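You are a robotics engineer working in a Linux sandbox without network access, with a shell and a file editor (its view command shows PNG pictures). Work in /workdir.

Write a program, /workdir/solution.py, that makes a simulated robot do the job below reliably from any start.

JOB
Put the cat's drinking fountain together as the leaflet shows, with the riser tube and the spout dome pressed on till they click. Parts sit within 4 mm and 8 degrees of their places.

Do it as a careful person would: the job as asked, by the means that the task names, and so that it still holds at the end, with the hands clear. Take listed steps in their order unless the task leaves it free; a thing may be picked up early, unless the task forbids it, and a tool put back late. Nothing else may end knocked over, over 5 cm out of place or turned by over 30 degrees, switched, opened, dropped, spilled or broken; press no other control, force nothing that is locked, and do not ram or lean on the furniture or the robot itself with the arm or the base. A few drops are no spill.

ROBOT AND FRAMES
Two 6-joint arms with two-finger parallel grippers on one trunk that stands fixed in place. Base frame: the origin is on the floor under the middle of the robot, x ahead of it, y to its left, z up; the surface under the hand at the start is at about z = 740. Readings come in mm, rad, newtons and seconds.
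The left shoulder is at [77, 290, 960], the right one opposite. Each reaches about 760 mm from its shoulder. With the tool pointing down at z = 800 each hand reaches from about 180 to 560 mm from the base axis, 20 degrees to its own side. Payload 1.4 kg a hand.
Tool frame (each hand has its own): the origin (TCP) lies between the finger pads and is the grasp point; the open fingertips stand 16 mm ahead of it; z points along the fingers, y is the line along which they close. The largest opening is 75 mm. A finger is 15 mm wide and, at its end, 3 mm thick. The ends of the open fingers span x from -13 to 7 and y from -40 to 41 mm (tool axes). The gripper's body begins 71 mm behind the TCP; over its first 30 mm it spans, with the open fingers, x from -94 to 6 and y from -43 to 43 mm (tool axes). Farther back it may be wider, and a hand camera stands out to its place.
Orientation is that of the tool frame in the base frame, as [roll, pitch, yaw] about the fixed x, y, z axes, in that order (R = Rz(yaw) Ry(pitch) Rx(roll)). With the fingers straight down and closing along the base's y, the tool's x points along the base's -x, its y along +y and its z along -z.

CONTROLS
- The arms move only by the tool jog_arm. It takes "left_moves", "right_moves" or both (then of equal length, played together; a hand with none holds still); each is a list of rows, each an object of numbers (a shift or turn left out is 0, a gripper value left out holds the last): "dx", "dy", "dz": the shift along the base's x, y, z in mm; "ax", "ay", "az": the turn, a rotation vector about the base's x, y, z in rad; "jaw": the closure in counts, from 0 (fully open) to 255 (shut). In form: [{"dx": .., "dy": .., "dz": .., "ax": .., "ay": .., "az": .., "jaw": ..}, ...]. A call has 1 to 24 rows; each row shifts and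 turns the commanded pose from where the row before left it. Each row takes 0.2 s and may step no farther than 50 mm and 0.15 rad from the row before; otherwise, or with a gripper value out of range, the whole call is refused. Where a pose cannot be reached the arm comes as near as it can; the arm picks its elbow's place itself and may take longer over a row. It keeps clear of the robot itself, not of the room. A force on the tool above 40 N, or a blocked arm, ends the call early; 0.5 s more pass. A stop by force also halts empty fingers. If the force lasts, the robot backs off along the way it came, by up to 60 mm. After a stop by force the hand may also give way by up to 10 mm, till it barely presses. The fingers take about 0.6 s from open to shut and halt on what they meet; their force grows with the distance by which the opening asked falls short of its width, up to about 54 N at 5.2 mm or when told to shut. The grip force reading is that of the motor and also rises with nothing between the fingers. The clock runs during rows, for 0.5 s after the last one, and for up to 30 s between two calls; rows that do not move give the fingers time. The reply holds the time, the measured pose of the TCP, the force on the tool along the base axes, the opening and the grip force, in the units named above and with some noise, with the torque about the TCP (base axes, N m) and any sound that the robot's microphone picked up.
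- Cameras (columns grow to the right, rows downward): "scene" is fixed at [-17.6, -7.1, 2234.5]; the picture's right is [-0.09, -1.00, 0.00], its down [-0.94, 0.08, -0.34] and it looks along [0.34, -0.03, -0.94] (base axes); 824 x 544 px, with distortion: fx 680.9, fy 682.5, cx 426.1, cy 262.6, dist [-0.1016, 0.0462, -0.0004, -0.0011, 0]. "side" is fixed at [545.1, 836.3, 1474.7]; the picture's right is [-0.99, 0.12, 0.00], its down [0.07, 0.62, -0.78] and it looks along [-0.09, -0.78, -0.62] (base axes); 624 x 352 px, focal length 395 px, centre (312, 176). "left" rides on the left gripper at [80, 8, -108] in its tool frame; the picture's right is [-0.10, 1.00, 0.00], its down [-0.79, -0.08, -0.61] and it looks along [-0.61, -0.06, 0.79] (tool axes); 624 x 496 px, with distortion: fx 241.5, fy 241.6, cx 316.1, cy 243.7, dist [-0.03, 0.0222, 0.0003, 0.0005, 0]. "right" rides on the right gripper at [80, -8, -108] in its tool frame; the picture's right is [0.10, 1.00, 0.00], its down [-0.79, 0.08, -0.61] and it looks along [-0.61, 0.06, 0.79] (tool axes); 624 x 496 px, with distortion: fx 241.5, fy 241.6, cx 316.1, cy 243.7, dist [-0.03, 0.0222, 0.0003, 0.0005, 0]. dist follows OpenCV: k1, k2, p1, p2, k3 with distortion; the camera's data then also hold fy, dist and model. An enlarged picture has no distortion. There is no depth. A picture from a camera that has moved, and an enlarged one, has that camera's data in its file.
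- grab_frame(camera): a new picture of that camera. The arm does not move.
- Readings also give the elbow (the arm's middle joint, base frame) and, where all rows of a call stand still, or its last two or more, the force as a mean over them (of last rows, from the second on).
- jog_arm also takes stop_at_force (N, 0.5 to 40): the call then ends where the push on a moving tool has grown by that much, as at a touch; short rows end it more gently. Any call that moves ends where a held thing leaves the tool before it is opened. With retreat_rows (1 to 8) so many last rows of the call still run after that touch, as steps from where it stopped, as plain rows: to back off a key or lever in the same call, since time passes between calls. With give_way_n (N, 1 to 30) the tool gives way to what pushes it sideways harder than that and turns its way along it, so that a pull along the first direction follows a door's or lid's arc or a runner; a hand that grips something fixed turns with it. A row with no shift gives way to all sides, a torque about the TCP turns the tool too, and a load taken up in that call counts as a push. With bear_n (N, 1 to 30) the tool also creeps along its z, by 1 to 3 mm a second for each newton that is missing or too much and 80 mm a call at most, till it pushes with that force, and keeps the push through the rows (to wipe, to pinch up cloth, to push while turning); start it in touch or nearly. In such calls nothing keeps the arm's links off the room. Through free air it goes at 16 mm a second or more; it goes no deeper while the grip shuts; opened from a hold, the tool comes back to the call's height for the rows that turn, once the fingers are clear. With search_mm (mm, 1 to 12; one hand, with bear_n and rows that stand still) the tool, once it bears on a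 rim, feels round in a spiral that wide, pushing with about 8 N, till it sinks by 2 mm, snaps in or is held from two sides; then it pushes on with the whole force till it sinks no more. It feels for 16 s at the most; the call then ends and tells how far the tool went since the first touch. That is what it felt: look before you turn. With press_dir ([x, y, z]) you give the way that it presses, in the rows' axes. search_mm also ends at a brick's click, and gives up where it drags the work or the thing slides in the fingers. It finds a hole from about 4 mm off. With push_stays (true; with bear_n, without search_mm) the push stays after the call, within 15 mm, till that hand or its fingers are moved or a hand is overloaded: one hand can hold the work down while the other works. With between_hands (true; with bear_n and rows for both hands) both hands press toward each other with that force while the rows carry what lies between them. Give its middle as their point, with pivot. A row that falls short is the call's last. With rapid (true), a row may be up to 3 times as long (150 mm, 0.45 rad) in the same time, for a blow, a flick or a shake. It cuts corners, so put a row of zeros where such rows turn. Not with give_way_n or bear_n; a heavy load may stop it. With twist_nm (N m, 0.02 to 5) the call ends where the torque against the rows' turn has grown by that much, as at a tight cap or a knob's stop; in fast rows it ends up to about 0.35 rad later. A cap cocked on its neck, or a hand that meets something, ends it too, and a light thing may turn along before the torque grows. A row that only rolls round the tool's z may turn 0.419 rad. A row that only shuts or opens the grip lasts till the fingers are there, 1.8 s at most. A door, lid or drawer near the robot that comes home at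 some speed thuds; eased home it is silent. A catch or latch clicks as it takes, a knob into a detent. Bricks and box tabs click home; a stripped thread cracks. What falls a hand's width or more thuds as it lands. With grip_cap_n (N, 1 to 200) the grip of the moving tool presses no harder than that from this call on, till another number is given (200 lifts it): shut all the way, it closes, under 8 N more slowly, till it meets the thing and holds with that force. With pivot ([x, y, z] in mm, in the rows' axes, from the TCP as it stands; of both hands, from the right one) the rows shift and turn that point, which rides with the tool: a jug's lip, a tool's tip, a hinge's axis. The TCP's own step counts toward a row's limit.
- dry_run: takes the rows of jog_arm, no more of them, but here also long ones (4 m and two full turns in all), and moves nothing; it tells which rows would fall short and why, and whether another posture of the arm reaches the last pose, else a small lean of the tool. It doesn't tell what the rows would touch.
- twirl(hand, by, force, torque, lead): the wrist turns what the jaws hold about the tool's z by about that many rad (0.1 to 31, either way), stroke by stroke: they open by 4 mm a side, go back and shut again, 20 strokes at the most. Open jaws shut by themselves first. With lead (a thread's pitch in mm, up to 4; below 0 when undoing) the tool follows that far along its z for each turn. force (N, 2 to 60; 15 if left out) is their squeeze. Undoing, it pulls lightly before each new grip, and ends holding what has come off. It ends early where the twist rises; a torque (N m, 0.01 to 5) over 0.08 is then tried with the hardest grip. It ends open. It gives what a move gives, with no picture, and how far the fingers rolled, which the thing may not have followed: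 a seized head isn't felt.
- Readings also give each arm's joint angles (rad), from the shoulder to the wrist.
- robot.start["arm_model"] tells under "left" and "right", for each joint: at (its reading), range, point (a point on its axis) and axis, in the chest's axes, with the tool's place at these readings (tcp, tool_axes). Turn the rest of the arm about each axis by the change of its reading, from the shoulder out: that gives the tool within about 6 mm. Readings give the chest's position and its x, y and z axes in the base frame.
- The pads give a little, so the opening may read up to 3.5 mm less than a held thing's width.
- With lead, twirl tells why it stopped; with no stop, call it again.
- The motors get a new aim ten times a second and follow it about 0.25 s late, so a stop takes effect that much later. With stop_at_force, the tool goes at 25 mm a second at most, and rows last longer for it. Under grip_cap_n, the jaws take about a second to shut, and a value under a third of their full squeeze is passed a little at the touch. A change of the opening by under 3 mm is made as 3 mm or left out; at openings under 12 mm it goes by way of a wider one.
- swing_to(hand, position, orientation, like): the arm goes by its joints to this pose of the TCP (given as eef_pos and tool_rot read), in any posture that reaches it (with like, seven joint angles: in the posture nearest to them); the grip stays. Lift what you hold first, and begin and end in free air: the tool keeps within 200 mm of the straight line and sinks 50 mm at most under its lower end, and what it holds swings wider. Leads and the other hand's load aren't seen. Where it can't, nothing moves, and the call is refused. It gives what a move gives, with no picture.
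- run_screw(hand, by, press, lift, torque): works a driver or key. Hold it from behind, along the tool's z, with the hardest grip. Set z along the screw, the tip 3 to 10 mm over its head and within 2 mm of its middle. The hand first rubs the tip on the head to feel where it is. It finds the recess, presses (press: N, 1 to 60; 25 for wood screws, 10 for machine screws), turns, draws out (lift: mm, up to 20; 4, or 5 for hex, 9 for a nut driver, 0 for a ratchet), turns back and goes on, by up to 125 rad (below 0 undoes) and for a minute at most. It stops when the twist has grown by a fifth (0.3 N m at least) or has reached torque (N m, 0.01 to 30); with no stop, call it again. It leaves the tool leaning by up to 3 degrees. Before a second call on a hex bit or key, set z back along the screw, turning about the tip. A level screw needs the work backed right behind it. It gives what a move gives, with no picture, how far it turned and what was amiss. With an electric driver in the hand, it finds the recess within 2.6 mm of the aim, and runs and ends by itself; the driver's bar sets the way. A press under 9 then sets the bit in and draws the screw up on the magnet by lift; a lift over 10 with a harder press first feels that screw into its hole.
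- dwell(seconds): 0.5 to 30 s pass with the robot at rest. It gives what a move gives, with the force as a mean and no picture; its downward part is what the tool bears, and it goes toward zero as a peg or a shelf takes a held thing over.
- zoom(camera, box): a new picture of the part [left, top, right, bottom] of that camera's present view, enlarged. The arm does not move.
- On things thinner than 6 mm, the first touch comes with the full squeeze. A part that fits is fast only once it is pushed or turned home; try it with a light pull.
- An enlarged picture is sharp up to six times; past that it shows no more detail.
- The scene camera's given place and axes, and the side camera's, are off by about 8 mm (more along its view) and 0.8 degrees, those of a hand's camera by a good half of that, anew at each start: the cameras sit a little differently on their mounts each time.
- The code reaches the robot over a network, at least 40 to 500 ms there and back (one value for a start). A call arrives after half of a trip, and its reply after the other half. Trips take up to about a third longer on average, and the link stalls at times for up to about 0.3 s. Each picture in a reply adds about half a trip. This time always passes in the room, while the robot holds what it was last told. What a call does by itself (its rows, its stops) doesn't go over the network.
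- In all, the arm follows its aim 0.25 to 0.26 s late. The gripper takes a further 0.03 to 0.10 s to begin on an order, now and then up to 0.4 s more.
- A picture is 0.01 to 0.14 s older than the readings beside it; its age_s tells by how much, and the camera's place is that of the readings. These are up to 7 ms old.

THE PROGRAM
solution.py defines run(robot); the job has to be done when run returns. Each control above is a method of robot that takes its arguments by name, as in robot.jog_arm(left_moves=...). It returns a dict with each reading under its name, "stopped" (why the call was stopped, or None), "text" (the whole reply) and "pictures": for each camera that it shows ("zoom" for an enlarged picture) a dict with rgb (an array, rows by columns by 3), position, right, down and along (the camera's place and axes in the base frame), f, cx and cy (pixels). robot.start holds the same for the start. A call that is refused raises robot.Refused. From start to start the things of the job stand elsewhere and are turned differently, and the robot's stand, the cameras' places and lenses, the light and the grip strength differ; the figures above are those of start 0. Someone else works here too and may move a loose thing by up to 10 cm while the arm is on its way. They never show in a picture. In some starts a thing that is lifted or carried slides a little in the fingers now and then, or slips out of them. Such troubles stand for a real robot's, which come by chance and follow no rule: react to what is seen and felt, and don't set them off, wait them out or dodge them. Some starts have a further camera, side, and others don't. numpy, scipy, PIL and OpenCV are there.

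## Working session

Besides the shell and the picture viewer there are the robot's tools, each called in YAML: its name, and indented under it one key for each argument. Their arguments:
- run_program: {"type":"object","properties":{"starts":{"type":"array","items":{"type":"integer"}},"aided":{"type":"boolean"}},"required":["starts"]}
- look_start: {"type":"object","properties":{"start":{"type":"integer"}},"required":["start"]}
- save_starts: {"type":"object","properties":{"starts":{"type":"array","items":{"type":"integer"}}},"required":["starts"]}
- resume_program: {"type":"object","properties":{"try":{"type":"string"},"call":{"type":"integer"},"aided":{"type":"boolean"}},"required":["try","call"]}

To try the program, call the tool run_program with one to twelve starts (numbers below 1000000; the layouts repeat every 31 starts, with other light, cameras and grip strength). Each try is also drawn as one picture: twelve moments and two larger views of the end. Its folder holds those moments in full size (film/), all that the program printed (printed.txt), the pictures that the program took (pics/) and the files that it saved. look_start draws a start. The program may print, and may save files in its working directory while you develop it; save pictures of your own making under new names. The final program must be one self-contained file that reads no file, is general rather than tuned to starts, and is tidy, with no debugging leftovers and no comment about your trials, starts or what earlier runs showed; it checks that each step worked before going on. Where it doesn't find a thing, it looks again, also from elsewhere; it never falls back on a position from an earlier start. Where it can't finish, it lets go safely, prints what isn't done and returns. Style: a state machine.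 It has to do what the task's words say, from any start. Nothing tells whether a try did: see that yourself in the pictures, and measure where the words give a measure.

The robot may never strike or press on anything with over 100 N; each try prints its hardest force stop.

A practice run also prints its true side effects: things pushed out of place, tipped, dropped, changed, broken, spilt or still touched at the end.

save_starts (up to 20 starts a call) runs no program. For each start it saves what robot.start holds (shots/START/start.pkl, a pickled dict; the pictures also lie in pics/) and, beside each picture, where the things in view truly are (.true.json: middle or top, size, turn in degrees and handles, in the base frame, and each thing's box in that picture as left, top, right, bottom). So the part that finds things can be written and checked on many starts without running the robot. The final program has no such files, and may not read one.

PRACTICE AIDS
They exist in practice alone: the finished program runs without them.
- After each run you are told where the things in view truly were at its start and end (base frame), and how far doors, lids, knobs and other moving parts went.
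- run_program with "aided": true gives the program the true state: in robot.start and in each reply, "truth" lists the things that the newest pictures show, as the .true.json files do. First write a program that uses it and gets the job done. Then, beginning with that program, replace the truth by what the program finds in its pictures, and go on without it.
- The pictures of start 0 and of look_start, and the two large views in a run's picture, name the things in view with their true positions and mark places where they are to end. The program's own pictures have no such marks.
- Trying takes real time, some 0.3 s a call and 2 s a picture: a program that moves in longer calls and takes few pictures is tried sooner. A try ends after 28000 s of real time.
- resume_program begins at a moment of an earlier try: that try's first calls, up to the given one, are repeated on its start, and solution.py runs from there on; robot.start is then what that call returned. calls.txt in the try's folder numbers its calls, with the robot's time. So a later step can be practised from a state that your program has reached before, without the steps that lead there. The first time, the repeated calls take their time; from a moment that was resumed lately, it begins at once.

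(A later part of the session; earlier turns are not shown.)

```bash
cd /workdir; cat dev/p7*.py
```

```text
# ---------------------------------------------------------------- room for the hand

MARGINS = np.array([0, 1, 2, 3, 5, 8, 12, 20])


class Relief:
    """A height map of things (shape, pose) that stand on a floor, grown by several margins."""

    def __init__(self, members, floor=TABLE, low=(0, -800), size=(1100, 1600)):
        self.floor, self.low = floor, np.array(low)
        heights = np.zeros(size, np.uint8)
        faces = np.concatenate([np.zeros((0, 3, 3))] + [apply(pose, shape.faces) for shape, pose in members])
        faces = faces[np.cross(faces[:, 1] - faces[:, 0], faces[:, 2] - faces[:, 0])[:, 2] > 0.01]
        tops = np.clip(faces[..., 2].max(1) - floor, 0, 255).round()
        for k in np.argsort(tops):
            corners = ((faces[k, :, 1::-1] - self.low[::-1]) * 16).round().astype(np.int32)
            cv2.fillConvexPoly(heights, corners, tops[k], shift=4)
        layers = [heights]
        for grow in np.diff(MARGINS):
            layers.append(cv2.dilate(layers[-1], cv2.getStructuringElement(cv2.MORPH_ELLIPSE, (2 * grow + 1,) * 2)))
        self.layers = np.stack(layers, -1)

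    def cells(self, points):
        index = np.clip((points[..., :2] - self.low + 0.5).astype(int), 0, np.array(self.layers.shape[:2]) - 1)
        return self.layers[index[..., 0], index[..., 1]]

    def is_bare(self, points):
        """Whether nothing stands within the widest margin of sets of points (..., n, 3)."""
        return (self.cells(points)[..., -1] == 0).all(-1)

    def needed_lift(self, points, margin):
        """How far sets of points (..., n, 3) must rise to be clear by that margin."""
        heights = self.cells(points)[..., np.searchsorted(MARGINS, margin)]
        return (heights + self.floor + margin - points[..., 2]).max(-1)

    def clearance(self, points):
        """The widest of the margins that sets of points (..., n, 3) keep; -1 if they touch."""
        room = points[..., 2:] - self.floor
        clear = (self.cells(points) + MARGINS * 0.7 <= room).all(-2)
        return np.r_[-1, MARGINS][clear.sum(-1)]


def hand_points(opening):
    """Points on those sides of the hand that may meet something, in the tool's frame."""
    points = []
    for z in (16, 12, 8, 3, -2, -8, -14, -20, -27, -34, -41, -48, -55, -62):
        x0, x1, y0, y1 = (np.interp(z, FINGER[:, 0], FINGER[:, k]) for k in range(1, 5))
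        for x in np.linspace(min(x0, np.interp(z, (-46, -8, 16), (-96, -28, 0))), x1, 4 if z > -10 else 7):
            points += [(x, side * (opening / 2 + y), z) for side in (1, -1) for y in (y0, y1)]
    points += [(x, y, -60) for x in np.linspace(-98, 8, 12) for y in np.linspace(-46, 46, 9)]
    points += [(x, y, z) for x in (-98, 8) for y in (-46, 0, 46) for z in (-80, -100)]
    points += [(x, y, -114) for x in range(0, 80, 10) for y in (-12, 12)]
    for middle, radius in (((89, 0, -120), 22), ((-44, 0, -166), 50), ((-44, 0, -215), 45)):
        points += list(middle + radius * np.vstack([np.eye(3), -np.eye(3)]))
    return np.array(points, float)


def carried(poses, points):
    """Sets of points (..., n, 3) put into the room by poses (..., 4, 4)."""
    return points @ np.swapaxes(poses[..., :3, :3], -1, -2) + poses[..., None, :3, 3]


def underside(shape, step=9.0):
    """Points that cover a shape's footprint, at its lowest level."""
    low, high = shape.corners.min(0), shape.corners.max(0)
    x, y = (np.linspace(low[k], high[k], int((high[k] - low[k]) / step) + 2) for k in range(2))
    return np.array([(a, b, 0.0) for a in x for b in y])


def bulk(shape):
    """Points that cover a shape, whichever way up it is."""
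    return np.concatenate([underside(shape), shape.points[::len(shape.points) // 120 + 1]])


# ---------------------------------------------------------------- grips

TILTS = (-15, 0, 12, 24, 36, 48)


def grip_pose(middle, yaw, offset, tilt):
    """The tool's pose with its pads at middle; a tilted finger reaches no deeper than an upright one."""
    deeper = 8 * np.cos(tilt) + max(7 * np.sin(tilt), -3.6 * np.sin(tilt)) - 8
    return flat(*middle, yaw) @ shift(offset, 0, deeper) @ pointing(0, tilt) @ shift(2, 0, -8)


def grips(*holds):
    """Ways to hold a part: the tool's pose in the part's frame, the width held, and a cost."""
    return [(grip_pose(middle, rad(yaw), offset, rad(tilt)), width, abs(offset) / 25 + ((tilt - 8) / 30) ** 2)
            for middle, yaws, width, offsets in holds for yaw in yaws for offset in offsets for tilt in TILTS]


ROUND = range(0, 360, 15)
GRIPS = {
    'tank': grips(*[((0, y, 72), (0, 180), 3, (0,)) for y in (-73.5, 73.5)],
                  *[((x, 0, 72), (90, 270), 3, (0,)) for x in (-83.5, 83.5)]),
    'pump': grips(((0, 0, 22), (90, 270), 44, (0, -6)), ((0, 0, 22), (0, 180), 36, (0, -10))),
    'foam': grips(((0, 0, 20), (90,), 44, (0, -4)), ((0, 0, 20), (0,), 22, (0,))),
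    'cover': grips(((0, 0, 27), (90, 270), 58, (0, -12, -24))),
    'riser': grips(((0, 0, 68), (0,), 16, (0,))),
    'deck': grips(((0, AXIS_Y, 14.5), ROUND, 28, (0,))),
    'filter': grips(((0, 0, 16), (0,), 46, (0, -12, -28))),
    'plate': grips(((0, AXIS_Y, 20), ROUND, 32, (0,))),
    'dome': grips(((0, 0, 20.5), (0,), 50, (0,))),
}
# A block may be taken askew by these angles: the closing fingers square it.
TWISTS = dict.fromkeys(('pump', 'foam', 'filter'), rad([0, -9, 9, -18, 18])) | {'cover': rad([0, -7, 7])}

# ---------------------------------------------------------------- entries

# A part enters its opening on a slant: one corner dips in first, set aside to where it is free, and
# is then drawn against the opening's side while the part is levelled. An entry gives the opening's
# height over the part's place and its half size, the mm aside, the slant's degrees and the corners.
Entry = collections.namedtuple('Entry', 'height half aside slant corners')
BOX = np.array([(1, -1), (-1, -1), (1, 1), (-1, 1)])
RING = np.array([(np.cos(a), np.sin(a)) for a in rad([270, 90, 0, 180, 45, 225, 135, 315])])
ENTRIES = {'pump': Entry(8.2, (22, 18), -4, 8, BOX), 'foam': Entry(8.2, (11, 11), -3.5, 16, RING[:1]),
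           'cover': Entry(8.2, (26.5, 35.5), 3.3, 5, BOX[:2]), 'riser': Entry(12, (5, 5), 2.5, 12, RING),
           'deck': Entry(69, (8.5, 8.5), 3.5, 12, RING), 'filter': Entry(5.3, (45, 23), -4, 5, BOX),
           'plate': Entry(44, (8.5, 8.5), 3.5, 12, RING), 'dome': Entry(15, (8.5, 8.5), 3.5, 12, RING)}
# Before their entries foam and cover pass the pump's top, level and shifted along y by so many mm.
PUMP_TOP, PAST_PUMP = 34, {'foam': -3, 'cover': 0}
# A tray that is threaded on the riser meets the tank's rim at this height over its place.
RIMS = {'deck': 31, 'plate': 6}


def guide(name):
    """The point of a part that has to be right at its opening."""
    return (0, AXIS_Y, 0) if name in RIMS else (0, 0, 0)


def slanted(name, corner, share, aside, above):
    """A part's pose, seen from its place, on a share of its slant: that corner is lowest, so far
    above the opening, and set aside by so many times the entry's measure."""
    entry = ENTRIES[name]
    down = corner / entry.half / norm(corner / entry.half)
    pivot = shift(*corner * entry.half) @ shift(*guide(name))
    step = np.r_[corner * entry.aside * aside, entry.height + above,
                 np.cross((0, 0, 1), (*down, 0)) * rad(entry.slant) * share]
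    return nudge(pivot, step) @ inv(pivot)


# ---------------------------------------------------------------- planning

LEG_COST = 4.0
OPEN_TO_TAKE, OPEN_TO_LEAVE = 20.0, 9.0


def reach_cost(arm, tools):
    """What it costs an arm to work at tool poses and above them; infinite where it can't."""
    room = np.minimum(joint_room(arm.joints(tools)), joint_room(arm.joints(shift(0, 0, 60) @ tools)))
    return np.where(room > 0.07, 2.5 * np.maximum(1 - room / 0.3, 0) ** 2, np.inf)


def crowding(clearance):
    return np.where(clearance >= 2, np.maximum(3 / np.maximum(clearance, 1) - 0.3, 0), np.inf)


def tank_relief(names):
    """The tank with these parts in their places, in its own frame."""
    members = [(SHAPES['tank'], np.eye(4))] + [(SHAPES[name], PLACES[name]) for name in names]
    return Relief(members, 0, (-250, -250), (500, 500))


class Room:
    """The free space as it is known, without some things and what is in them."""

    def __init__(self, world, without=()):
        self.world = world
        names = [name for name in world.things() if name not in without and world.parent[name] not in without]
        self.relief = Relief([(SHAPES[name], world.pose(name)) for name in names])
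        self.left, self.right = max(world.table[:, 1].max(), 420) + 30, min(world.table[:, 1].min(), -420) - 30

    def clearance(self, points):
        x, y, z = np.moveaxis(points, -1, 0)
        trunk = ((x < 178) & (z < 880)) | ((x < 140) & (z < 960))
        shoulders = (np.hypot(x - 77, np.abs(y) - 290) < 85) & (z < 1015)
        return np.where((trunk | shoulders).any(-1), -1, self.relief.clearance(points))

    def astray(self, points):
        """A cost for going sideways past all known things, where a wall may stand."""
        beyond = np.maximum(points[..., 1].max(-1) - self.left, self.right - points[..., 1].min(-1))
        return (np.maximum(beyond, 0) / 25) ** 2

    def cost(self, points):
        return crowding(self.clearance(points)) + self.astray(points)

    def spots(self, name):
        """Poses at which a part would stand free on the table."""
        yaws = np.arange(0, 2 * np.pi / SYMMETRY[name] - 0.01, rad(15))
        poses = np.array([flat(x, y, TABLE, yaw) for x in range(250, 640, 25) for y in range(-400, 401, 25)
                          for yaw in yaws])
        planes = ConvexHull(self.world.table).equations
        outline = carried(poses, underside(SHAPES[name], 999))
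        poses = poses[(outline[..., :2] @ planes[:, :2].T + planes[:, 2] < 0).all((1, 2))]
        return poses[self.relief.is_bare(carried(poses, underside(SHAPES[name], 15)))]

    def way(self, arm, target, points):
        """Joint readings, a row each, of a clear way to a pose; None if there is none."""
        best, goal = (np.inf, None), arm.joints(target)
        low = min(arm.pose[2, 3], target[2, 3])
        for pull, rise in itertools.product((0, 60, 140), (0, 40, 80, 120, 170, 230)):
            stops = [arm.q, raised(arm, arm.pose, low + rise, pull), raised(arm, target, low + rise, pull), goal]
            if any(q is None for q in stops):
                continue
            path = np.concatenate([a + np.outer(eased(int(np.abs((b - a) / JOINT_PACE).max()) + 2), b - a)
                                   for a, b in zip(stops, stops[1:]) if np.abs(b - a).max() > 1e-3] or [[goal]])
            swept = carried(np.array([arm.true_pose(q) for q in path]), points)
            clear = self.clearance(swept)
            ends = np.minimum(norm(swept - swept[0]).max(-1), norm(swept - swept[-1]).max(-1))
            wanted = np.minimum(20, min(clear[0], clear[-1]) + ends / 4)
            cost = 0.02 * len(path) + np.maximum(wanted - clear, 0).max() + self.astray(swept).max()
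            if cost < best[0] and not ((clear < 0) & (ends > 30)).any():
                best = cost, path
        return best[1]


def raised(arm, pose, level, pull):
    """The joints for a pose lifted to a level and drawn toward the shoulder by pull, or as needed."""
    inward = arm.root[:2] - pose[:2, 3]
    poses = [shift(*inward / norm(inward) * way, max(level - pose[2, 3], 0)) @ pose
             for way in range(pull, pull + 150, 10) if way == 0 or norm(inward) - way > 220]
    return next((q for q in map(arm.joints, poses) if joint_room(q) > 0.0), None)


Leg = collections.namedtuple('Leg', 'side take grip width target final')


class Planner:
    """Finds how to bring a part to a goal: at once, or with stops on the table to change the grip
    or the hand. Costs are kept by pose, arm, turn of the part's symmetry and grip."""

    def __init__(self, world, name, without=()):
        self.world, self.name, self.room = world, name, Room(world, (name, *without))
        self.holder = world.parent[name] if world.parent[name] in SIDES else None
        own = [(inv(world.local[name]), world.arms[self.holder].opening, 0)] if self.holder else []
        self.grips, self.widths, self.costs = (np.array(column) for column in zip(*GRIPS[name], *own))
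        count = SYMMETRY[name]
        self.turns = np.array([turn('z', 2 * np.pi * k / count) for k in range(count)])
        self.tools = self.turns[:, None] @ self.grips
        self.twists = TWISTS.get(name, np.zeros(1))

    def hands(self, spare):
        points = {width: hand_points(min(width + spare, WIDEST)) for width in set(self.widths)}
        return np.array([points[width] for width in self.widths])

    def rough(self, poses, wanted=True):
        """Costs of reach alone."""
        wanted = np.broadcast_to(wanted, self.tools.shape[:2])
        costs = np.full((len(poses), 2, *wanted.shape), np.inf)
        for k, arm in enumerate(self.world.arms.values()):
            costs[:, k, wanted] = reach_cost(arm, poses[:, None] @ self.tools[wanted])
        return costs + self.costs / 2

    def exact(self, pose, spare=OPEN_TO_TAKE):
        """Costs of reach, of crowding and of what has gone wrong there before."""
        tools = pose @ self.tools
        costs = self.rough(pose[None])[0] + self.room.cost(carried(tools, self.hands(spare)))
        for side, failed in self.world.failures:
            off = inv(failed) @ tools
            alike = (norm(off[..., :3, 3]) < 30) & (np.trace(off[..., :3, :3], 0, -2, -1) > 1 + 2 * np.cos(rad(22)))
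            costs[SIDES.index(side)] += 3 * alike
        return costs

    def taking(self):
        """The poses as which the part may be taken, one for each twist, and their costs."""
        poses = np.array([self.world.pose(self.name) @ turn('z', twist) for twist in self.twists])
        return poses, np.array([self.exact(pose) + 15 * twist ** 2 for pose, twist in zip(poses, self.twists)])

    def view_cost(self):
        """A cost for a poor view of the part as it goes in. The tank's wall may hide the part, and a
        tray hides the tank unless the camera is on the collar's side."""
        if self.name in ('deck', 'plate'):
            aside = np.abs(np.arctan2(self.tools[..., 1, 1], self.tools[..., 0, 1]))
            return np.where(aside < rad(62), 2.0 * aside ** 2, np.inf)
        points = apply(PLACES[self.name], SHAPES[self.name].points[::5])
        eyes = carried(PLACES[self.name] @ self.tools, self.world.local['left camera'][None, :3, 3]).reshape(-1, 3)
        shares = [hidden(SHAPES['tank'].faces, eye, points, 8).mean() for eye in eyes]
        return 5.0 * np.reshape(shares, self.tools.shape[:2]) ** 2

    def slants(self):
        """The part's poses in the tank's frame as it enters with each of its corners."""
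        return np.array([PLACES[self.name] @ slanted(self.name, corner, 1, 1, -3)
                         for corner in ENTRIES[self.name].corners])

    def fitting(self):
        """Costs of the grips inside the tank, wherever that stands."""
        relief = tank_relief(list(PLACES)[:list(PLACES).index(self.name)])
        seated = relief.clearance(carried(PLACES[self.name] @ self.tools, self.hands(OPEN_TO_LEAVE)))
        entering = relief.clearance(carried(self.slants()[:, None, None] @ self.tools, self.hands(0))).max(0)
        return crowding(seated) + np.maximum(4 - entering, 0) / 2 + self.view_cost()

    def goal_costs(self, goal):
        costs = self.exact(goal, OPEN_TO_LEAVE)
        if self.name == 'tank':
            return costs
        strain = self.rough(self.world.pose('tank') @ self.slants()).min(0) - self.costs / 2
        return costs + self.fitting() + np.minimum(strain, 3) / 2

    def nearest_spot(self):
        """The free pose on the table at which the held part can be set down soonest; None if none."""
        spots = self.room.spots(self.name)
        costs = self.rough(spots, np.arange(len(self.grips)) == len(self.grips) - 1)
        costs = costs[:, SIDES.index(self.holder), :, -1]
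        costs += norm(spots[:, :2, 3] - self.world.pose(self.name)[:2, 3])[:, None] / 100
        for k, spin in zip(*np.unravel_index(np.argsort(costs, None)[:200], costs.shape)):
            if np.isfinite(costs[k, spin] + self.exact(spots[k])[SIDES.index(self.holder), spin, -1]):
                return spots[k] @ self.turns[spin]
        return None

    def route(self, goal):
        """The first leg of the best route; None if there is no route."""
        takes = self.taking()[1]
        if self.holder:
            takes[:] = np.inf
            takes[0, SIDES.index(self.holder), 0, -1] = 0
        poses = np.array([self.world.pose(self.name), goal])
        costs = np.array([takes.min(0), self.goal_costs(goal)])
        if costs.min(2).sum(0).min() > LEG_COST + 1:
            spots = thinned(self.room.spots(self.name), 700)
            poses, costs = np.concatenate([poses, spots]), np.concatenate([costs, self.rough(spots)])
        checked = {0, 1}
        while True:
            legs = cheapest(costs.min(2))
            unchecked = {node for node, _, _ in legs} - checked
            if not unchecked:
                break
            for node in unchecked:
                costs[node] = self.exact(poses[node])
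            checked |= unchecked
        if not legs:
            return None
        node, arm, grip = legs[0]
        first, last = (costs[k, arm, :, grip].argmin() for k in (0, node))
        twist, held = self.twists[takes[:, arm, first, grip].argmin()], self.tools[first, grip]
        target = poses[node] @ self.turns[last] @ inv(self.turns[first])
        return Leg(SIDES[arm], turn('z', twist) @ held, held, self.widths[grip], target, node == 1)


def lookout(world, point, distance):
    """An arm and a pose, above all parts, from which its camera sees a point past the fingers."""
    best, room, hand = (np.inf, None, None), Room(world), hand_points(WIDEST)
    for arm in world.arms.values():
        sight = arm.mount[:3, 3] + distance * np.array([-np.sin(rad(16)), 0, np.cos(rad(16))])
        toward = np.arctan2(point[1] - arm.root[1], point[0] - arm.root[0])
        for swing, tilt in itertools.product(rad(range(-60, 61, 20)), rad(range(-12, 61, 12))):
            pose = shift(*point) @ pointing(toward + swing, tilt) @ shift(*-sight)
            pose[2, 3] = max(pose[2, 3], TABLE + 165)
            cost = reach_cost(arm, pose) + room.cost(apply(pose, hand)) + swing ** 2 + 3 * tilt ** 2
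            cost += norm(pose[:3, 3] - arm.pose[:3, 3]) / 400
            if cost < best[0] and (pose[0, 3] < 500 or 'leaflet' in world.local):
                best = cost, arm, pose
    return best[1:]


def thinned(poses, most):
    return poses[np.random.default_rng(0).permutation(len(poses))[:most]]


def cheapest(costs):
    """Legs (pose, arm, grip) from pose 0 to pose 1, given each pose's cost with each arm and grip."""
    to_go = np.full(len(costs), np.inf)
    to_go[1] = 0
    stages = [to_go]
    for _ in range(2):
        held = (costs + to_go[:, None, None]).min(0)
        to_go = np.minimum(to_go, (costs + held).min((1, 2)) + LEG_COST)
        to_go[0] = np.inf
        stages.append(to_go)
    legs, node = [], 0
    for to_go in stages[::-1]:
        total = costs[node] + costs + to_go[:, None, None]
        if node != 1 and np.isfinite(total.min()):
            legs.append(np.unravel_index(total.argmin(), total.shape))
            node = legs[-1][0]
    return legs


def trip_cost(take, fit):
    """The likely cost of bringing a part in, from the costs (..., arm, grip) at its two ends."""
    same_hand = (take.min(-1) + fit.min(-1)).min(-1) + LEG_COST + 1
    other_hand = np.minimum(take.min((-2, -1)), 40) + np.minimum(fit.min((-2, -1)), 40) + 2.5 * LEG_COST
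    return np.minimum(np.minimum((take + fit).min((-2, -1)), same_hand), other_hand)


def best_tank_pose(world, names):
    """Where the tank should stand so that these parts go in most easily; None if it does already."""
    mover, tank = Planner(world, 'tank'), tank_relief(['riser'])
    poses = np.concatenate([[world.pose('tank')], thinned(mover.room.spots('tank'), 1200)])
    take = mover.exact(poses[0])
    moving = np.minimum((take + mover.rough(poses)).min((1, 2, 3)), take.min() + LEG_COST + 2) + LEG_COST
    moving[0] = 0
    parts, bound = [], moving.copy()
    for k, name in enumerate(names):
        planner = Planner(world, name, ('tank', *names[:k]))
        (starts, take), inside = planner.taking(), planner.fitting()
        fit = (planner.rough(poses @ PLACES[name], np.isfinite(inside)) + inside).min(2)
        usable = np.isfinite(take).any(1)
        hands = carried(starts[:, None, None] @ planner.tools, planner.hands(OPEN_TO_TAKE))[usable]
        parts.append((take, usable, hands, fit))
        bound += trip_cost(take.min((0, 2)), fit)
    best = (np.inf, 0)
    for k in [0, *np.argsort(bound)[:150]]:
        if bound[k] < best[0]:
            total = moving[k]
            for take, usable, hands, fit in parts:
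                hindrance = np.zeros(usable.shape)
                hindrance[usable] = crowding(tank.clearance(apply(inv(poses[k]), hands)))
                total += trip_cost((take + hindrance[:, None]).min((0, 2)), fit[k])
            best = min(best, (total, k))
    return poses[best[1]] if best[1] else None
```

```bash
cd /workdir; cat dev/p9*.py
```

```text
# ---------------------------------------------------------------- the job

WEIGHTS = {'tank': 2.4, 'deck': 0.7, 'plate': 0.7, 'pump': 0.6}
# Where the left hand waits (x, y, z, yaw), and where it goes if its arm hides something from there.
PARKS = ((235, 385, 1020, 0.5), (235, 135, 1020, -0.6))
# Points, with the distances from which the hands look at them, that together show the whole table.
RASTER = [((800, y, 900), 500) for y in (150, -100)]
RASTER += [((x, y, TABLE), 330) for x in (350, 600) for y in (-130, 130, 400, -400)]
MOST_TRIES = 14
MOST_SETBACKS = 30


class Setback(Exception):
    """Something went otherwise than planned."""


class Job:
    """The state machine. Each state is a method that returns the name of the next state."""

    def __init__(self, robot):
        self.robot, self.world = robot, World(robot)
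        self.arms, self.fitted, self.tries = self.world.arms, self.world.fitted, collections.Counter()
        self.sought, self.fresh, self.tank_is_set = [*COLOURS, 'leaflet'], [], False
        self.arm, self.name = self.arms['left'], 'tank'
        self.goal = self.leg = self.place = self.aimed = self.opening = None

    def run(self, state='prepare'):
        while state:
            try:
                state = getattr(self, state)()
            except (Setback, self.robot.Refused) as setback:
                print(f'{self.name}: {setback}')
                state = 'recover' if self.may_try('setbacks', MOST_SETBACKS) else 'finish'

    def may_try(self, what, most):
        self.tries[what] += 1
        return self.tries[what] <= most

    # ------------------------------------------------------------ moves

    def guard(self, stopped):
        if stopped:
            raise Setback(stopped)

    def travel(self, arm, target, **options):
        """Takes a hand, with what it holds, round all things to a pose."""
        if not arm.aim_is_sure:
            arm.renew_aim()
        held = self.world.contents(arm.side)
        points = [hand_points(max(arm.opening, options.get('jaw', 0)))]
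        points += [apply(self.world.local[name], bulk(SHAPES[name])) for name in held]
        path = Room(self.world, held).way(arm, target, np.concatenate(points))
        if path is None:
            raise Setback('no clear way')
        for name in held:
            self.world.loosen(name, spread(1, 1.2))
        self.guard(arm.follow(path, **options))

    def park(self, arms, place=PARKS[0]):
        for arm in arms:
            pose = shift(place[0], arm.sign * place[1], place[2]) @ pointing(arm.sign * place[3])
            if norm(arm.miss(pose)[:3]) > 40:
                self.travel(arm, pose)

    def work_with(self, arm):
        """Makes this the working arm, and gets the other one out of its way."""
        self.park(other for other in self.arms.values() if other is not arm)
        self.arm = arm

    def look_out(self, point, distance):
        """Brings a hand's camera to where it sees a point. Says whether it could."""
        arm, pose = lookout(self.world, np.array(point), distance)
        if arm:
            self.work_with(arm)
            self.travel(arm, pose, jaw=WIDEST)
        return arm is not None

    def rise(self, height):
        """Lifts the working hand straight up, as far as it reaches."""
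        arm = self.arm
        targets = [shift(0, 0, height * k) @ arm.pose for k in (1, 0.8, 0.6, 0.4, 0.2)]
        self.guard(arm.move(next((pose for pose in targets if joint_room(arm.joints(pose)) > 0), targets[-1])))

    def touch_down(self, tool):
        """Goes to a pose, lowers the held part from there till it stands, and lets it go."""
        for depth in range(0, 300, 9):
            target = shift(0, 0, -depth) @ tool
            self.guard(self.arm.move(target, 6, free=False))
            if depth and self.arm.miss(target)[2] < -4.5:
                break
        self.let_go()

    def let_go(self):
        self.arm.load = (0.0, np.zeros(3))
        self.arm.relax()
        self.arm.send([], jaw=min(max(self.leg.width, self.arm.opening) + OPEN_TO_LEAVE, WIDEST), rest=2)
        self.world.shapes[self.name] = SHAPES[self.name]

    def has_room(self, tool, opening):
        """Whether the working hand reaches that pose and touches nothing there but the part."""
        clearance = Room(self.world, [self.name]).clearance(apply(tool, hand_points(opening)))
        return clearance >= 1 and joint_room(self.arm.joints(tool)) > 0.02

    # ------------------------------------------------------------ the part at hand

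    @property
    def is_held(self):
        return self.name in self.world.things() and self.world.parent[self.name] in SIDES

    def tool_for(self, pose, above=0.0):
        return shift(0, 0, above) @ pose @ inv(self.world.local[self.name])

    def seat(self):
        """Where the part belongs in the tank."""
        return self.world.pose('tank') @ self.place

    def guided_seat(self):
        """The seat, shifted to where the nozzle or the riser that guides the part truly stands."""
        world, seat = self.world, self.seat()
        if self.name == 'riser':
            axis = (apply(world.pose('pump'), (0, 8, 40)) + apply(world.pose('cover'), (0, 21.25, 40))) / 2
        elif self.name in (*RIMS, 'dome'):
            axis = apply(world.pose('riser'), (0, 0, 85))
        else:
            return seat
        return shift(*(axis - apply(seat, guide(self.name)))[:2]) @ seat

    def height(self):
        """How high the part's highest lower corner stands above its place."""
        corners = apply(self.world.pose(self.name), underside(SHAPES[self.name], 999))
        return apply(inv(self.seat()), corners)[:, 2].max()

    def is_seated(self):
        pose = inv(self.seat()) @ self.world.pose(self.name)
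        spin = wrap(yaw_of(pose), 2 * np.pi / SYMMETRY[self.name])
        return norm(pose[:2, 3]) < 3 and self.height() < 3.5 and max(abs(spin), lean_of(pose)) < rad(5)

    def has_passed(self, height):
        self.look_at_work()
        return self.height() < height - min(3.5, 0.45 * height)

    def pass_level(self, seat, height, wriggle=0.0):
        """Lowers the part, level, past an edge at that height over its seat. Says whether it passed."""
        for _ in range(2):
            self.guard(self.arm.move(self.tool_for(seat(), height + 7), 7, free=False))
            self.look_at_work()
        self.guard(self.arm.trace([self.tool_for(seat(), height + above) for above in (2, -12)], 4))
        if self.has_passed(height):
            return True
        if wriggle:
            self.guard(self.arm.wriggle(self.tool_for(seat(), height - 10), 2, wriggle))
        return wriggle and self.has_passed(height)

    def slanted_tool(self, *slant):
        spin = inv(PLACES[self.name]) @ self.place
        return self.tool_for(self.guided_seat() @ inv(spin) @ slanted(self.name, *slant) @ spin)

    def slants(self):
        """The corners, each with a share of the slant, that leave the hand most room."""
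        room, points = Room(self.world, [self.name]), hand_points(self.arm.opening)
        found = []
        for corner, share in itertools.product(ENTRIES[self.name].corners, (1, 0.6, 0.3)):
            tools = np.array([self.slanted_tool(corner, share, aside, -3) for aside in (1, -0.3)])
            cramped = np.maximum(5 - room.clearance(carried(tools, points)).min(), 0) / 3
            strained = np.maximum(1 - joint_room(self.arm.joints(tools)).min() / 0.06, 0) * 3
            found.append((cramped + strained + 1.5 * (1 - share), corner, share))
        found.sort(key=lambda item: item[0])
        return [(corner, share) for cost, corner, share in found[:3] if cost < found[0][0] + 0.55]

    # ------------------------------------------------------------ looks

    def is_gone(self, name, fit, framed):
        """Whether a fit shows that a thing is no longer where it was."""
        if name == self.name:
            return name not in self.fitted and fit.share > 0.35 and fit.match < (0.22 if self.is_held else 0.3)
        if name == 'tank' and name in framed:
            return fit.share > 0.12 and not fit.is_good
        return name not in self.fitted and fit.share > 0.6 and fit.match < 0.2 and self.may_try(('alarm', name), 2)

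    def look(self, margin=5.0, others=(), framed=()):
        """Looks at the part, and at others as far as they show, with the working hand's camera.
        Says whether the part was seen well."""
        world = self.world
        if self.is_held:
            world.loosen(self.name, spread(0.2, 0.3))
        fits = world.look(self.arm.side, [*others, self.name], [self.name, *framed], margin)
        gone = [name for name, fit in fits.items() if self.is_gone(name, fit, framed)]
        for name in gone:
            if world.parent[name] not in SIDES:
                world.forget(name)
        if gone:
            raise Setback('not where expected: ' + ', '.join(gone))
        return fits[self.name].is_good

    def look_at_work(self, margin=3):
        self.world.loosen('tank', spread((0.4, 0.4, 0), (0, 0, 0.3)))
        return self.look(margin, ['tank', *(name for name in self.fitted if name != self.name)], ['tank'])

    def look_around(self):
        return self.look(90, [name for name in self.world.things() if name not in ('leaflet', self.name)])

    def missing(self):
        return [name for name in self.sought if name not in self.world.local]

    def vantages(self):
        """Brings the arms into one posture after another, and names the camera to search with."""
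        lost = [self.world.last_seen[name] for name in self.missing() if name in self.world.last_seen]
        for pose in lost:
            if self.is_held or self.look_out((*pose[:2, 3], TABLE + 20), 300):
                yield self.arm.side
        for place in PARKS:
            self.park(self.arms.values(), place)
            yield 'scene'
        for point, distance in RASTER:
            if not self.is_held and self.look_out(point, distance):
                yield self.arm.side

    # ------------------------------------------------------------ states: finding and planning

    def prepare(self):
        """Finds how each hand's camera sits."""
        for side, arm in self.arms.items():
            for opening in (WIDEST, 30):
                arm.send([], jaw=opening, rest=3)
                self.world.calibrate(side)
        return 'survey'

    def survey(self):
        """Seeks the things whose places are unknown, from one vantage after another."""
        for source in self.vantages() if self.missing() else ():
            search = Search(self.world, source)
            self.fresh += [name for name in self.missing() if search.find(name) and name != 'leaflet']
            if not self.missing():
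                break
        self.sought = [name for name in self.sought if name in self.world.local or name not in FIXTURES]
        return 'inspect'

    def inspect(self):
        """Has a hand's camera make sure of the newly found things, the largest first."""
        world = self.world
        self.fresh = largest_first({name for name in self.fresh if name in world.local})
        if self.is_held or not self.fresh:
            world.mark_table()
            return 'choose'
        first = self.fresh.pop(0)
        middle = world.corners([first]).mean(0)
        if self.look_out(middle, 290):
            for name in [first] + [name for name in self.fresh if norm(world.pose(name)[:3, 3] - middle) < 200]:
                fit = world.look(self.arm.side, [name], [name], 10)[name]
                if name != first and fit.share > 0.7 and fit.is_good:
                    self.fresh.remove(name)
                if name == first and fit.share > 0.5 and fit.match < 0.3 and self.may_try(('refuted', name), 3):
                    world.refute(name)
                    return 'survey'
        return 'inspect'

    def choose(self):
        """Picks the next part, or first the tank if the parts go in better with it standing elsewhere."""
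        left, known = [name for name in PLACES if name not in self.fitted], self.world.things()
        if not left:
            return 'finish'
        if 'tank' not in known or left[0] not in known:
            return 'finish' if not self.may_try('search', 3) else 'put_away' if self.is_held else 'survey'
        if not self.is_held:
            self.goal = None if self.tank_is_set else best_tank_pose(self.world, [n for n in left if n in known])
            self.tank_is_set = self.goal is None
            self.name = left[0] if self.tank_is_set else 'tank'
        return 'plan'

    def plan(self):
        """Finds the next leg of the part's route."""
        world, name = self.world, self.name
        goal = self.goal if name == 'tank' else world.pose('tank') @ PLACES[name]
        leg = Planner(world, name).route(goal) if self.may_try(name, MOST_TRIES) else None
        if leg is None:
            print(f'{name}: no route')
            self.tank_is_set = name == 'tank' or 'plate' in self.fitted
            return 'finish' if not self.may_try('routes', 3) else 'put_away' if self.is_held else 'choose'
        self.leg = leg
        self.place = inv(world.pose('tank')) @ (leg.target if leg.final else goal)
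        self.work_with(self.arms[leg.side])
        return 'carry' if self.is_held else 'approach'

    # ------------------------------------------------------------ states: moving a part

    def approach(self):
        """Brings the open hand over the part, and sees whether all stands as planned."""
        world, arm, name, leg = self.world, self.arm, self.name, self.leg
        opening = min(leg.width + OPEN_TO_TAKE, WIDEST)
        self.aimed = world.pose(name) @ leg.take
        above = world.corners([name])[:, 2].max() + TIP - self.aimed[2, 3]
        self.travel(arm, shift(0, 0, above + 35) @ self.aimed, jaw=opening)
        if self.look_around() and name not in ('tank', *ROUND_PARTS) and self.is_seated():
            return 'accept'
        tool = world.pose(name) @ leg.take
        if norm(between(self.aimed, tool) / (1, 1, 1, 0.01, 0.01, 0.01)) > 35 or not self.has_room(tool, opening):
            return 'plan'
        self.guard(arm.move(shift(0, 0, above + 8) @ tool, 8))
        return 'take'

    def take(self):
        world, arm, name, leg = self.world, self.arm, self.name, self.leg
        if not self.look():
            raise Setback('hidden from the hand')
        self.guard(arm.move(world.pose(name) @ leg.take, 8))
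        if arm.miss(world.pose(name) @ leg.take)[2] < -5:
            raise Setback('the fingers met something')
        self.look()
        self.guard(arm.relax(jaw=0, rest=5))
        if name == 'foam' and arm.opening > 0.25 * leg.width:
            squeeze = (arm.opening + 0.7) / leg.width - 1
            world.shapes[name] = SHAPES[name].squashed(1 + np.abs(leg.grip[:3, 1]) * squeeze)
        elif abs(arm.opening - leg.width + 1) > 4.5 or arm.opening < 1:
            raise Setback('the grip is wrong')
        local = inv(arm.pose) @ world.pose(name) @ leg.take @ inv(leg.grip)
        world.put(name, arm.side, shift(0, inv(leg.grip)[1, 3] - local[1, 3]) @ local, spread((1.5, 1, 1), 1.5))
        arm.load = WEIGHTS.get(name, 0.0), apply(world.local[name], SHAPES[name].corners.mean(0))
        self.opening, self.aimed, arm.snapped = arm.opening, None, False
        self.rise(35)
        self.look()
        return 'carry'

    def carry(self):
        if self.name == 'tank' or not self.leg.final:
            self.travel(self.arm, self.tool_for(self.leg.target, 25))
            return 'set_down'
        self.aimed = self.tool_for(self.seat())
        above = max(ENTRIES[self.name].height + 25, 100 - self.place[2, 3])
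        self.travel(self.arm, self.tool_for(self.guided_seat(), above))
        self.look_at_work(20)
        if not self.has_room(self.tool_for(self.seat()), self.arm.opening):
            return 'plan'
        return 'line_up' if self.name in PAST_PUMP else 'fit'

    def set_down(self):
        world, name = self.world, self.name
        self.look_around()
        self.touch_down(self.tool_for(self.leg.target))
        world.hand_over(name, None, spread((1.5, 1.5, 2), 2))
        pose = world.pose(name)
        world.settle(name, flat(*pose[:2, 3], TABLE, yaw_of(pose)), spread((999, 999, 0.3), (0.2, 0.2, 999)))
        self.tank_is_set |= self.leg.final
        self.rise(50)
        self.look_around()
        return 'choose' if self.leg.final else 'plan'

    # ------------------------------------------------------------ states: fitting a part

    def line_up(self):
        """Takes foam or cover down past the pump's top."""
        def seat():
            return shift(*self.world.pose('tank')[:3, 1] * PAST_PUMP[self.name]) @ self.seat()

        if any(self.pass_level(seat, PUMP_TOP) for _ in range(3)):
            return 'fit'
        raise Setback('does not pass the pump')

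    def fit(self):
        """Brings the part into its opening."""
        arm, entry = self.arm, ENTRIES[self.name]
        arm.snapped = False
        for corner, share in itertools.islice(itertools.cycle(self.slants()), 6):
            self.guard(arm.move(self.slanted_tool(corner, share, 1, 7), 8))
            self.look_at_work()
            self.guard(arm.move(self.slanted_tool(corner, share, 1, 4), 5))
            stops = [(share, 1, -3), (share, -1.2, -4), (0.3 * share, -1.3, -9), (0, 0, -13)]
            self.guard(arm.trace([self.slanted_tool(corner, *stop) for stop in stops], 3.5))
            if self.has_passed(entry.height):
                return 'press' if self.name in ROUND_PARTS else 'thread' if self.name in RIMS else 'settle'
            self.guard(arm.move(self.tool_for(self.guided_seat(), entry.height + 10), 8, free=False))
        raise Setback('does not go in')

    def thread(self):
        """Slides a tray down the riser and past the tank's rim."""
        if any(self.pass_level(self.seat, RIMS[self.name], rad(2.5)) for _ in range(4)):
            return 'settle'
        raise Setback('does not pass the rim')

    def settle(self):
        self.guard(self.arm.move(self.tool_for(self.seat(), -6), 5, free=False))
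        return 'release'

    def press(self):
        """Presses riser or dome on till it clicks. A part that has caught on a rim is stirred off it."""
        arm = self.arm
        for _ in range(2):
            if self.height() > 4.5:
                self.guard(arm.wriggle(self.tool_for(self.guided_seat(), -5), 4, 0))
            if not arm.snapped:
                self.guard(arm.press(self.world.local[self.name][:3, 3]))
            if arm.snapped:
                return 'release'
            self.look_at_work()
        raise Setback('no click')

    def release(self):
        world, name = self.world, self.name
        self.let_go()
        world.hand_over(name, 'tank', free_doubt(name, world.local[name], 1.2, 1.5))
        self.aimed = None
        if name in ROUND_PARTS:
            self.fitted.append(name)
        self.rise(max(TABLE + 135 - self.arm.pose[2, 3], 40))
        return 'check'

    def check(self):
        """Sees whether the part sits in its place; if not, it is taken again."""
        if (self.look_at_work() and self.is_seated()) or self.name in self.fitted:
            return 'accept'
        print(f'{self.name}: not seen in its place')
        return 'plan'

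    def accept(self):
        world, name = self.world, self.name
        if world.parent[name] != 'tank':
            world.hand_over(name, 'tank', spread(0.1, 0.1))
        seat = self.seat() @ turn('z', yaw_of(inv(self.seat()) @ world.pose(name)))
        world.settle(name, seat, spread((1, 1, 0.4), (0.5, 0.5, 2)))
        world.votes.pop(name, None)
        world.votes.pop('tank', None)
        if name not in self.fitted:
            self.fitted.append(name)
        return 'choose'

    # ------------------------------------------------------------ states: setbacks and the end

    def recover(self):
        """Gets the hand into free air, and finds out whether it still holds the part."""
        world, arm, name = self.world, self.arm, self.name
        if self.is_held and name in ROUND_PARTS and arm.snapped and 'tank' in world.local:
            return 'release'
        if self.aimed is not None:
            world.failures.append((arm.side, self.aimed))
            self.aimed = None
        if self.is_held and arm.opening < 0.5 * self.opening:
            world.forget(name)
        if not self.is_held:
            if arm.is_shut and self.leg:
                self.let_go()
            self.rise(max(TABLE + 160 - arm.pose[2, 3], 10))
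            return 'survey'
        self.rise(max(TABLE + (35 if name == 'tank' else 135) - world.corners([name])[:, 2].min(), 5))
        world.loosen(name, spread(5, 8))
        return 'survey' if world.look(arm.side, [name], [name])[name].is_good else 'put_away'

    def put_away(self):
        """Sets the held part down on a free spot of the table, to seek it there anew."""
        spot = Planner(self.world, self.name).nearest_spot()
        if spot is not None:
            with contextlib.suppress(Setback):
                self.travel(self.arm, self.tool_for(spot, 45))
        self.touch_down(self.arm.pose)
        self.world.forget(self.name)
        self.rise(120)
        return 'survey'

    def finish(self):
        """Leaves the hands empty and clear, and tells what is not done."""
        if self.is_held:
            with contextlib.suppress(Setback, self.robot.Refused):
                self.put_away()
        for arm in self.arms.values():
            with contextlib.suppress(Setback, self.robot.Refused):
                self.park([arm])
        left = [name for name in PLACES if name not in self.fitted]
        print('Not fitted: ' + ', '.join(left) if left else 'The fountain is put together.')
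        return None
```

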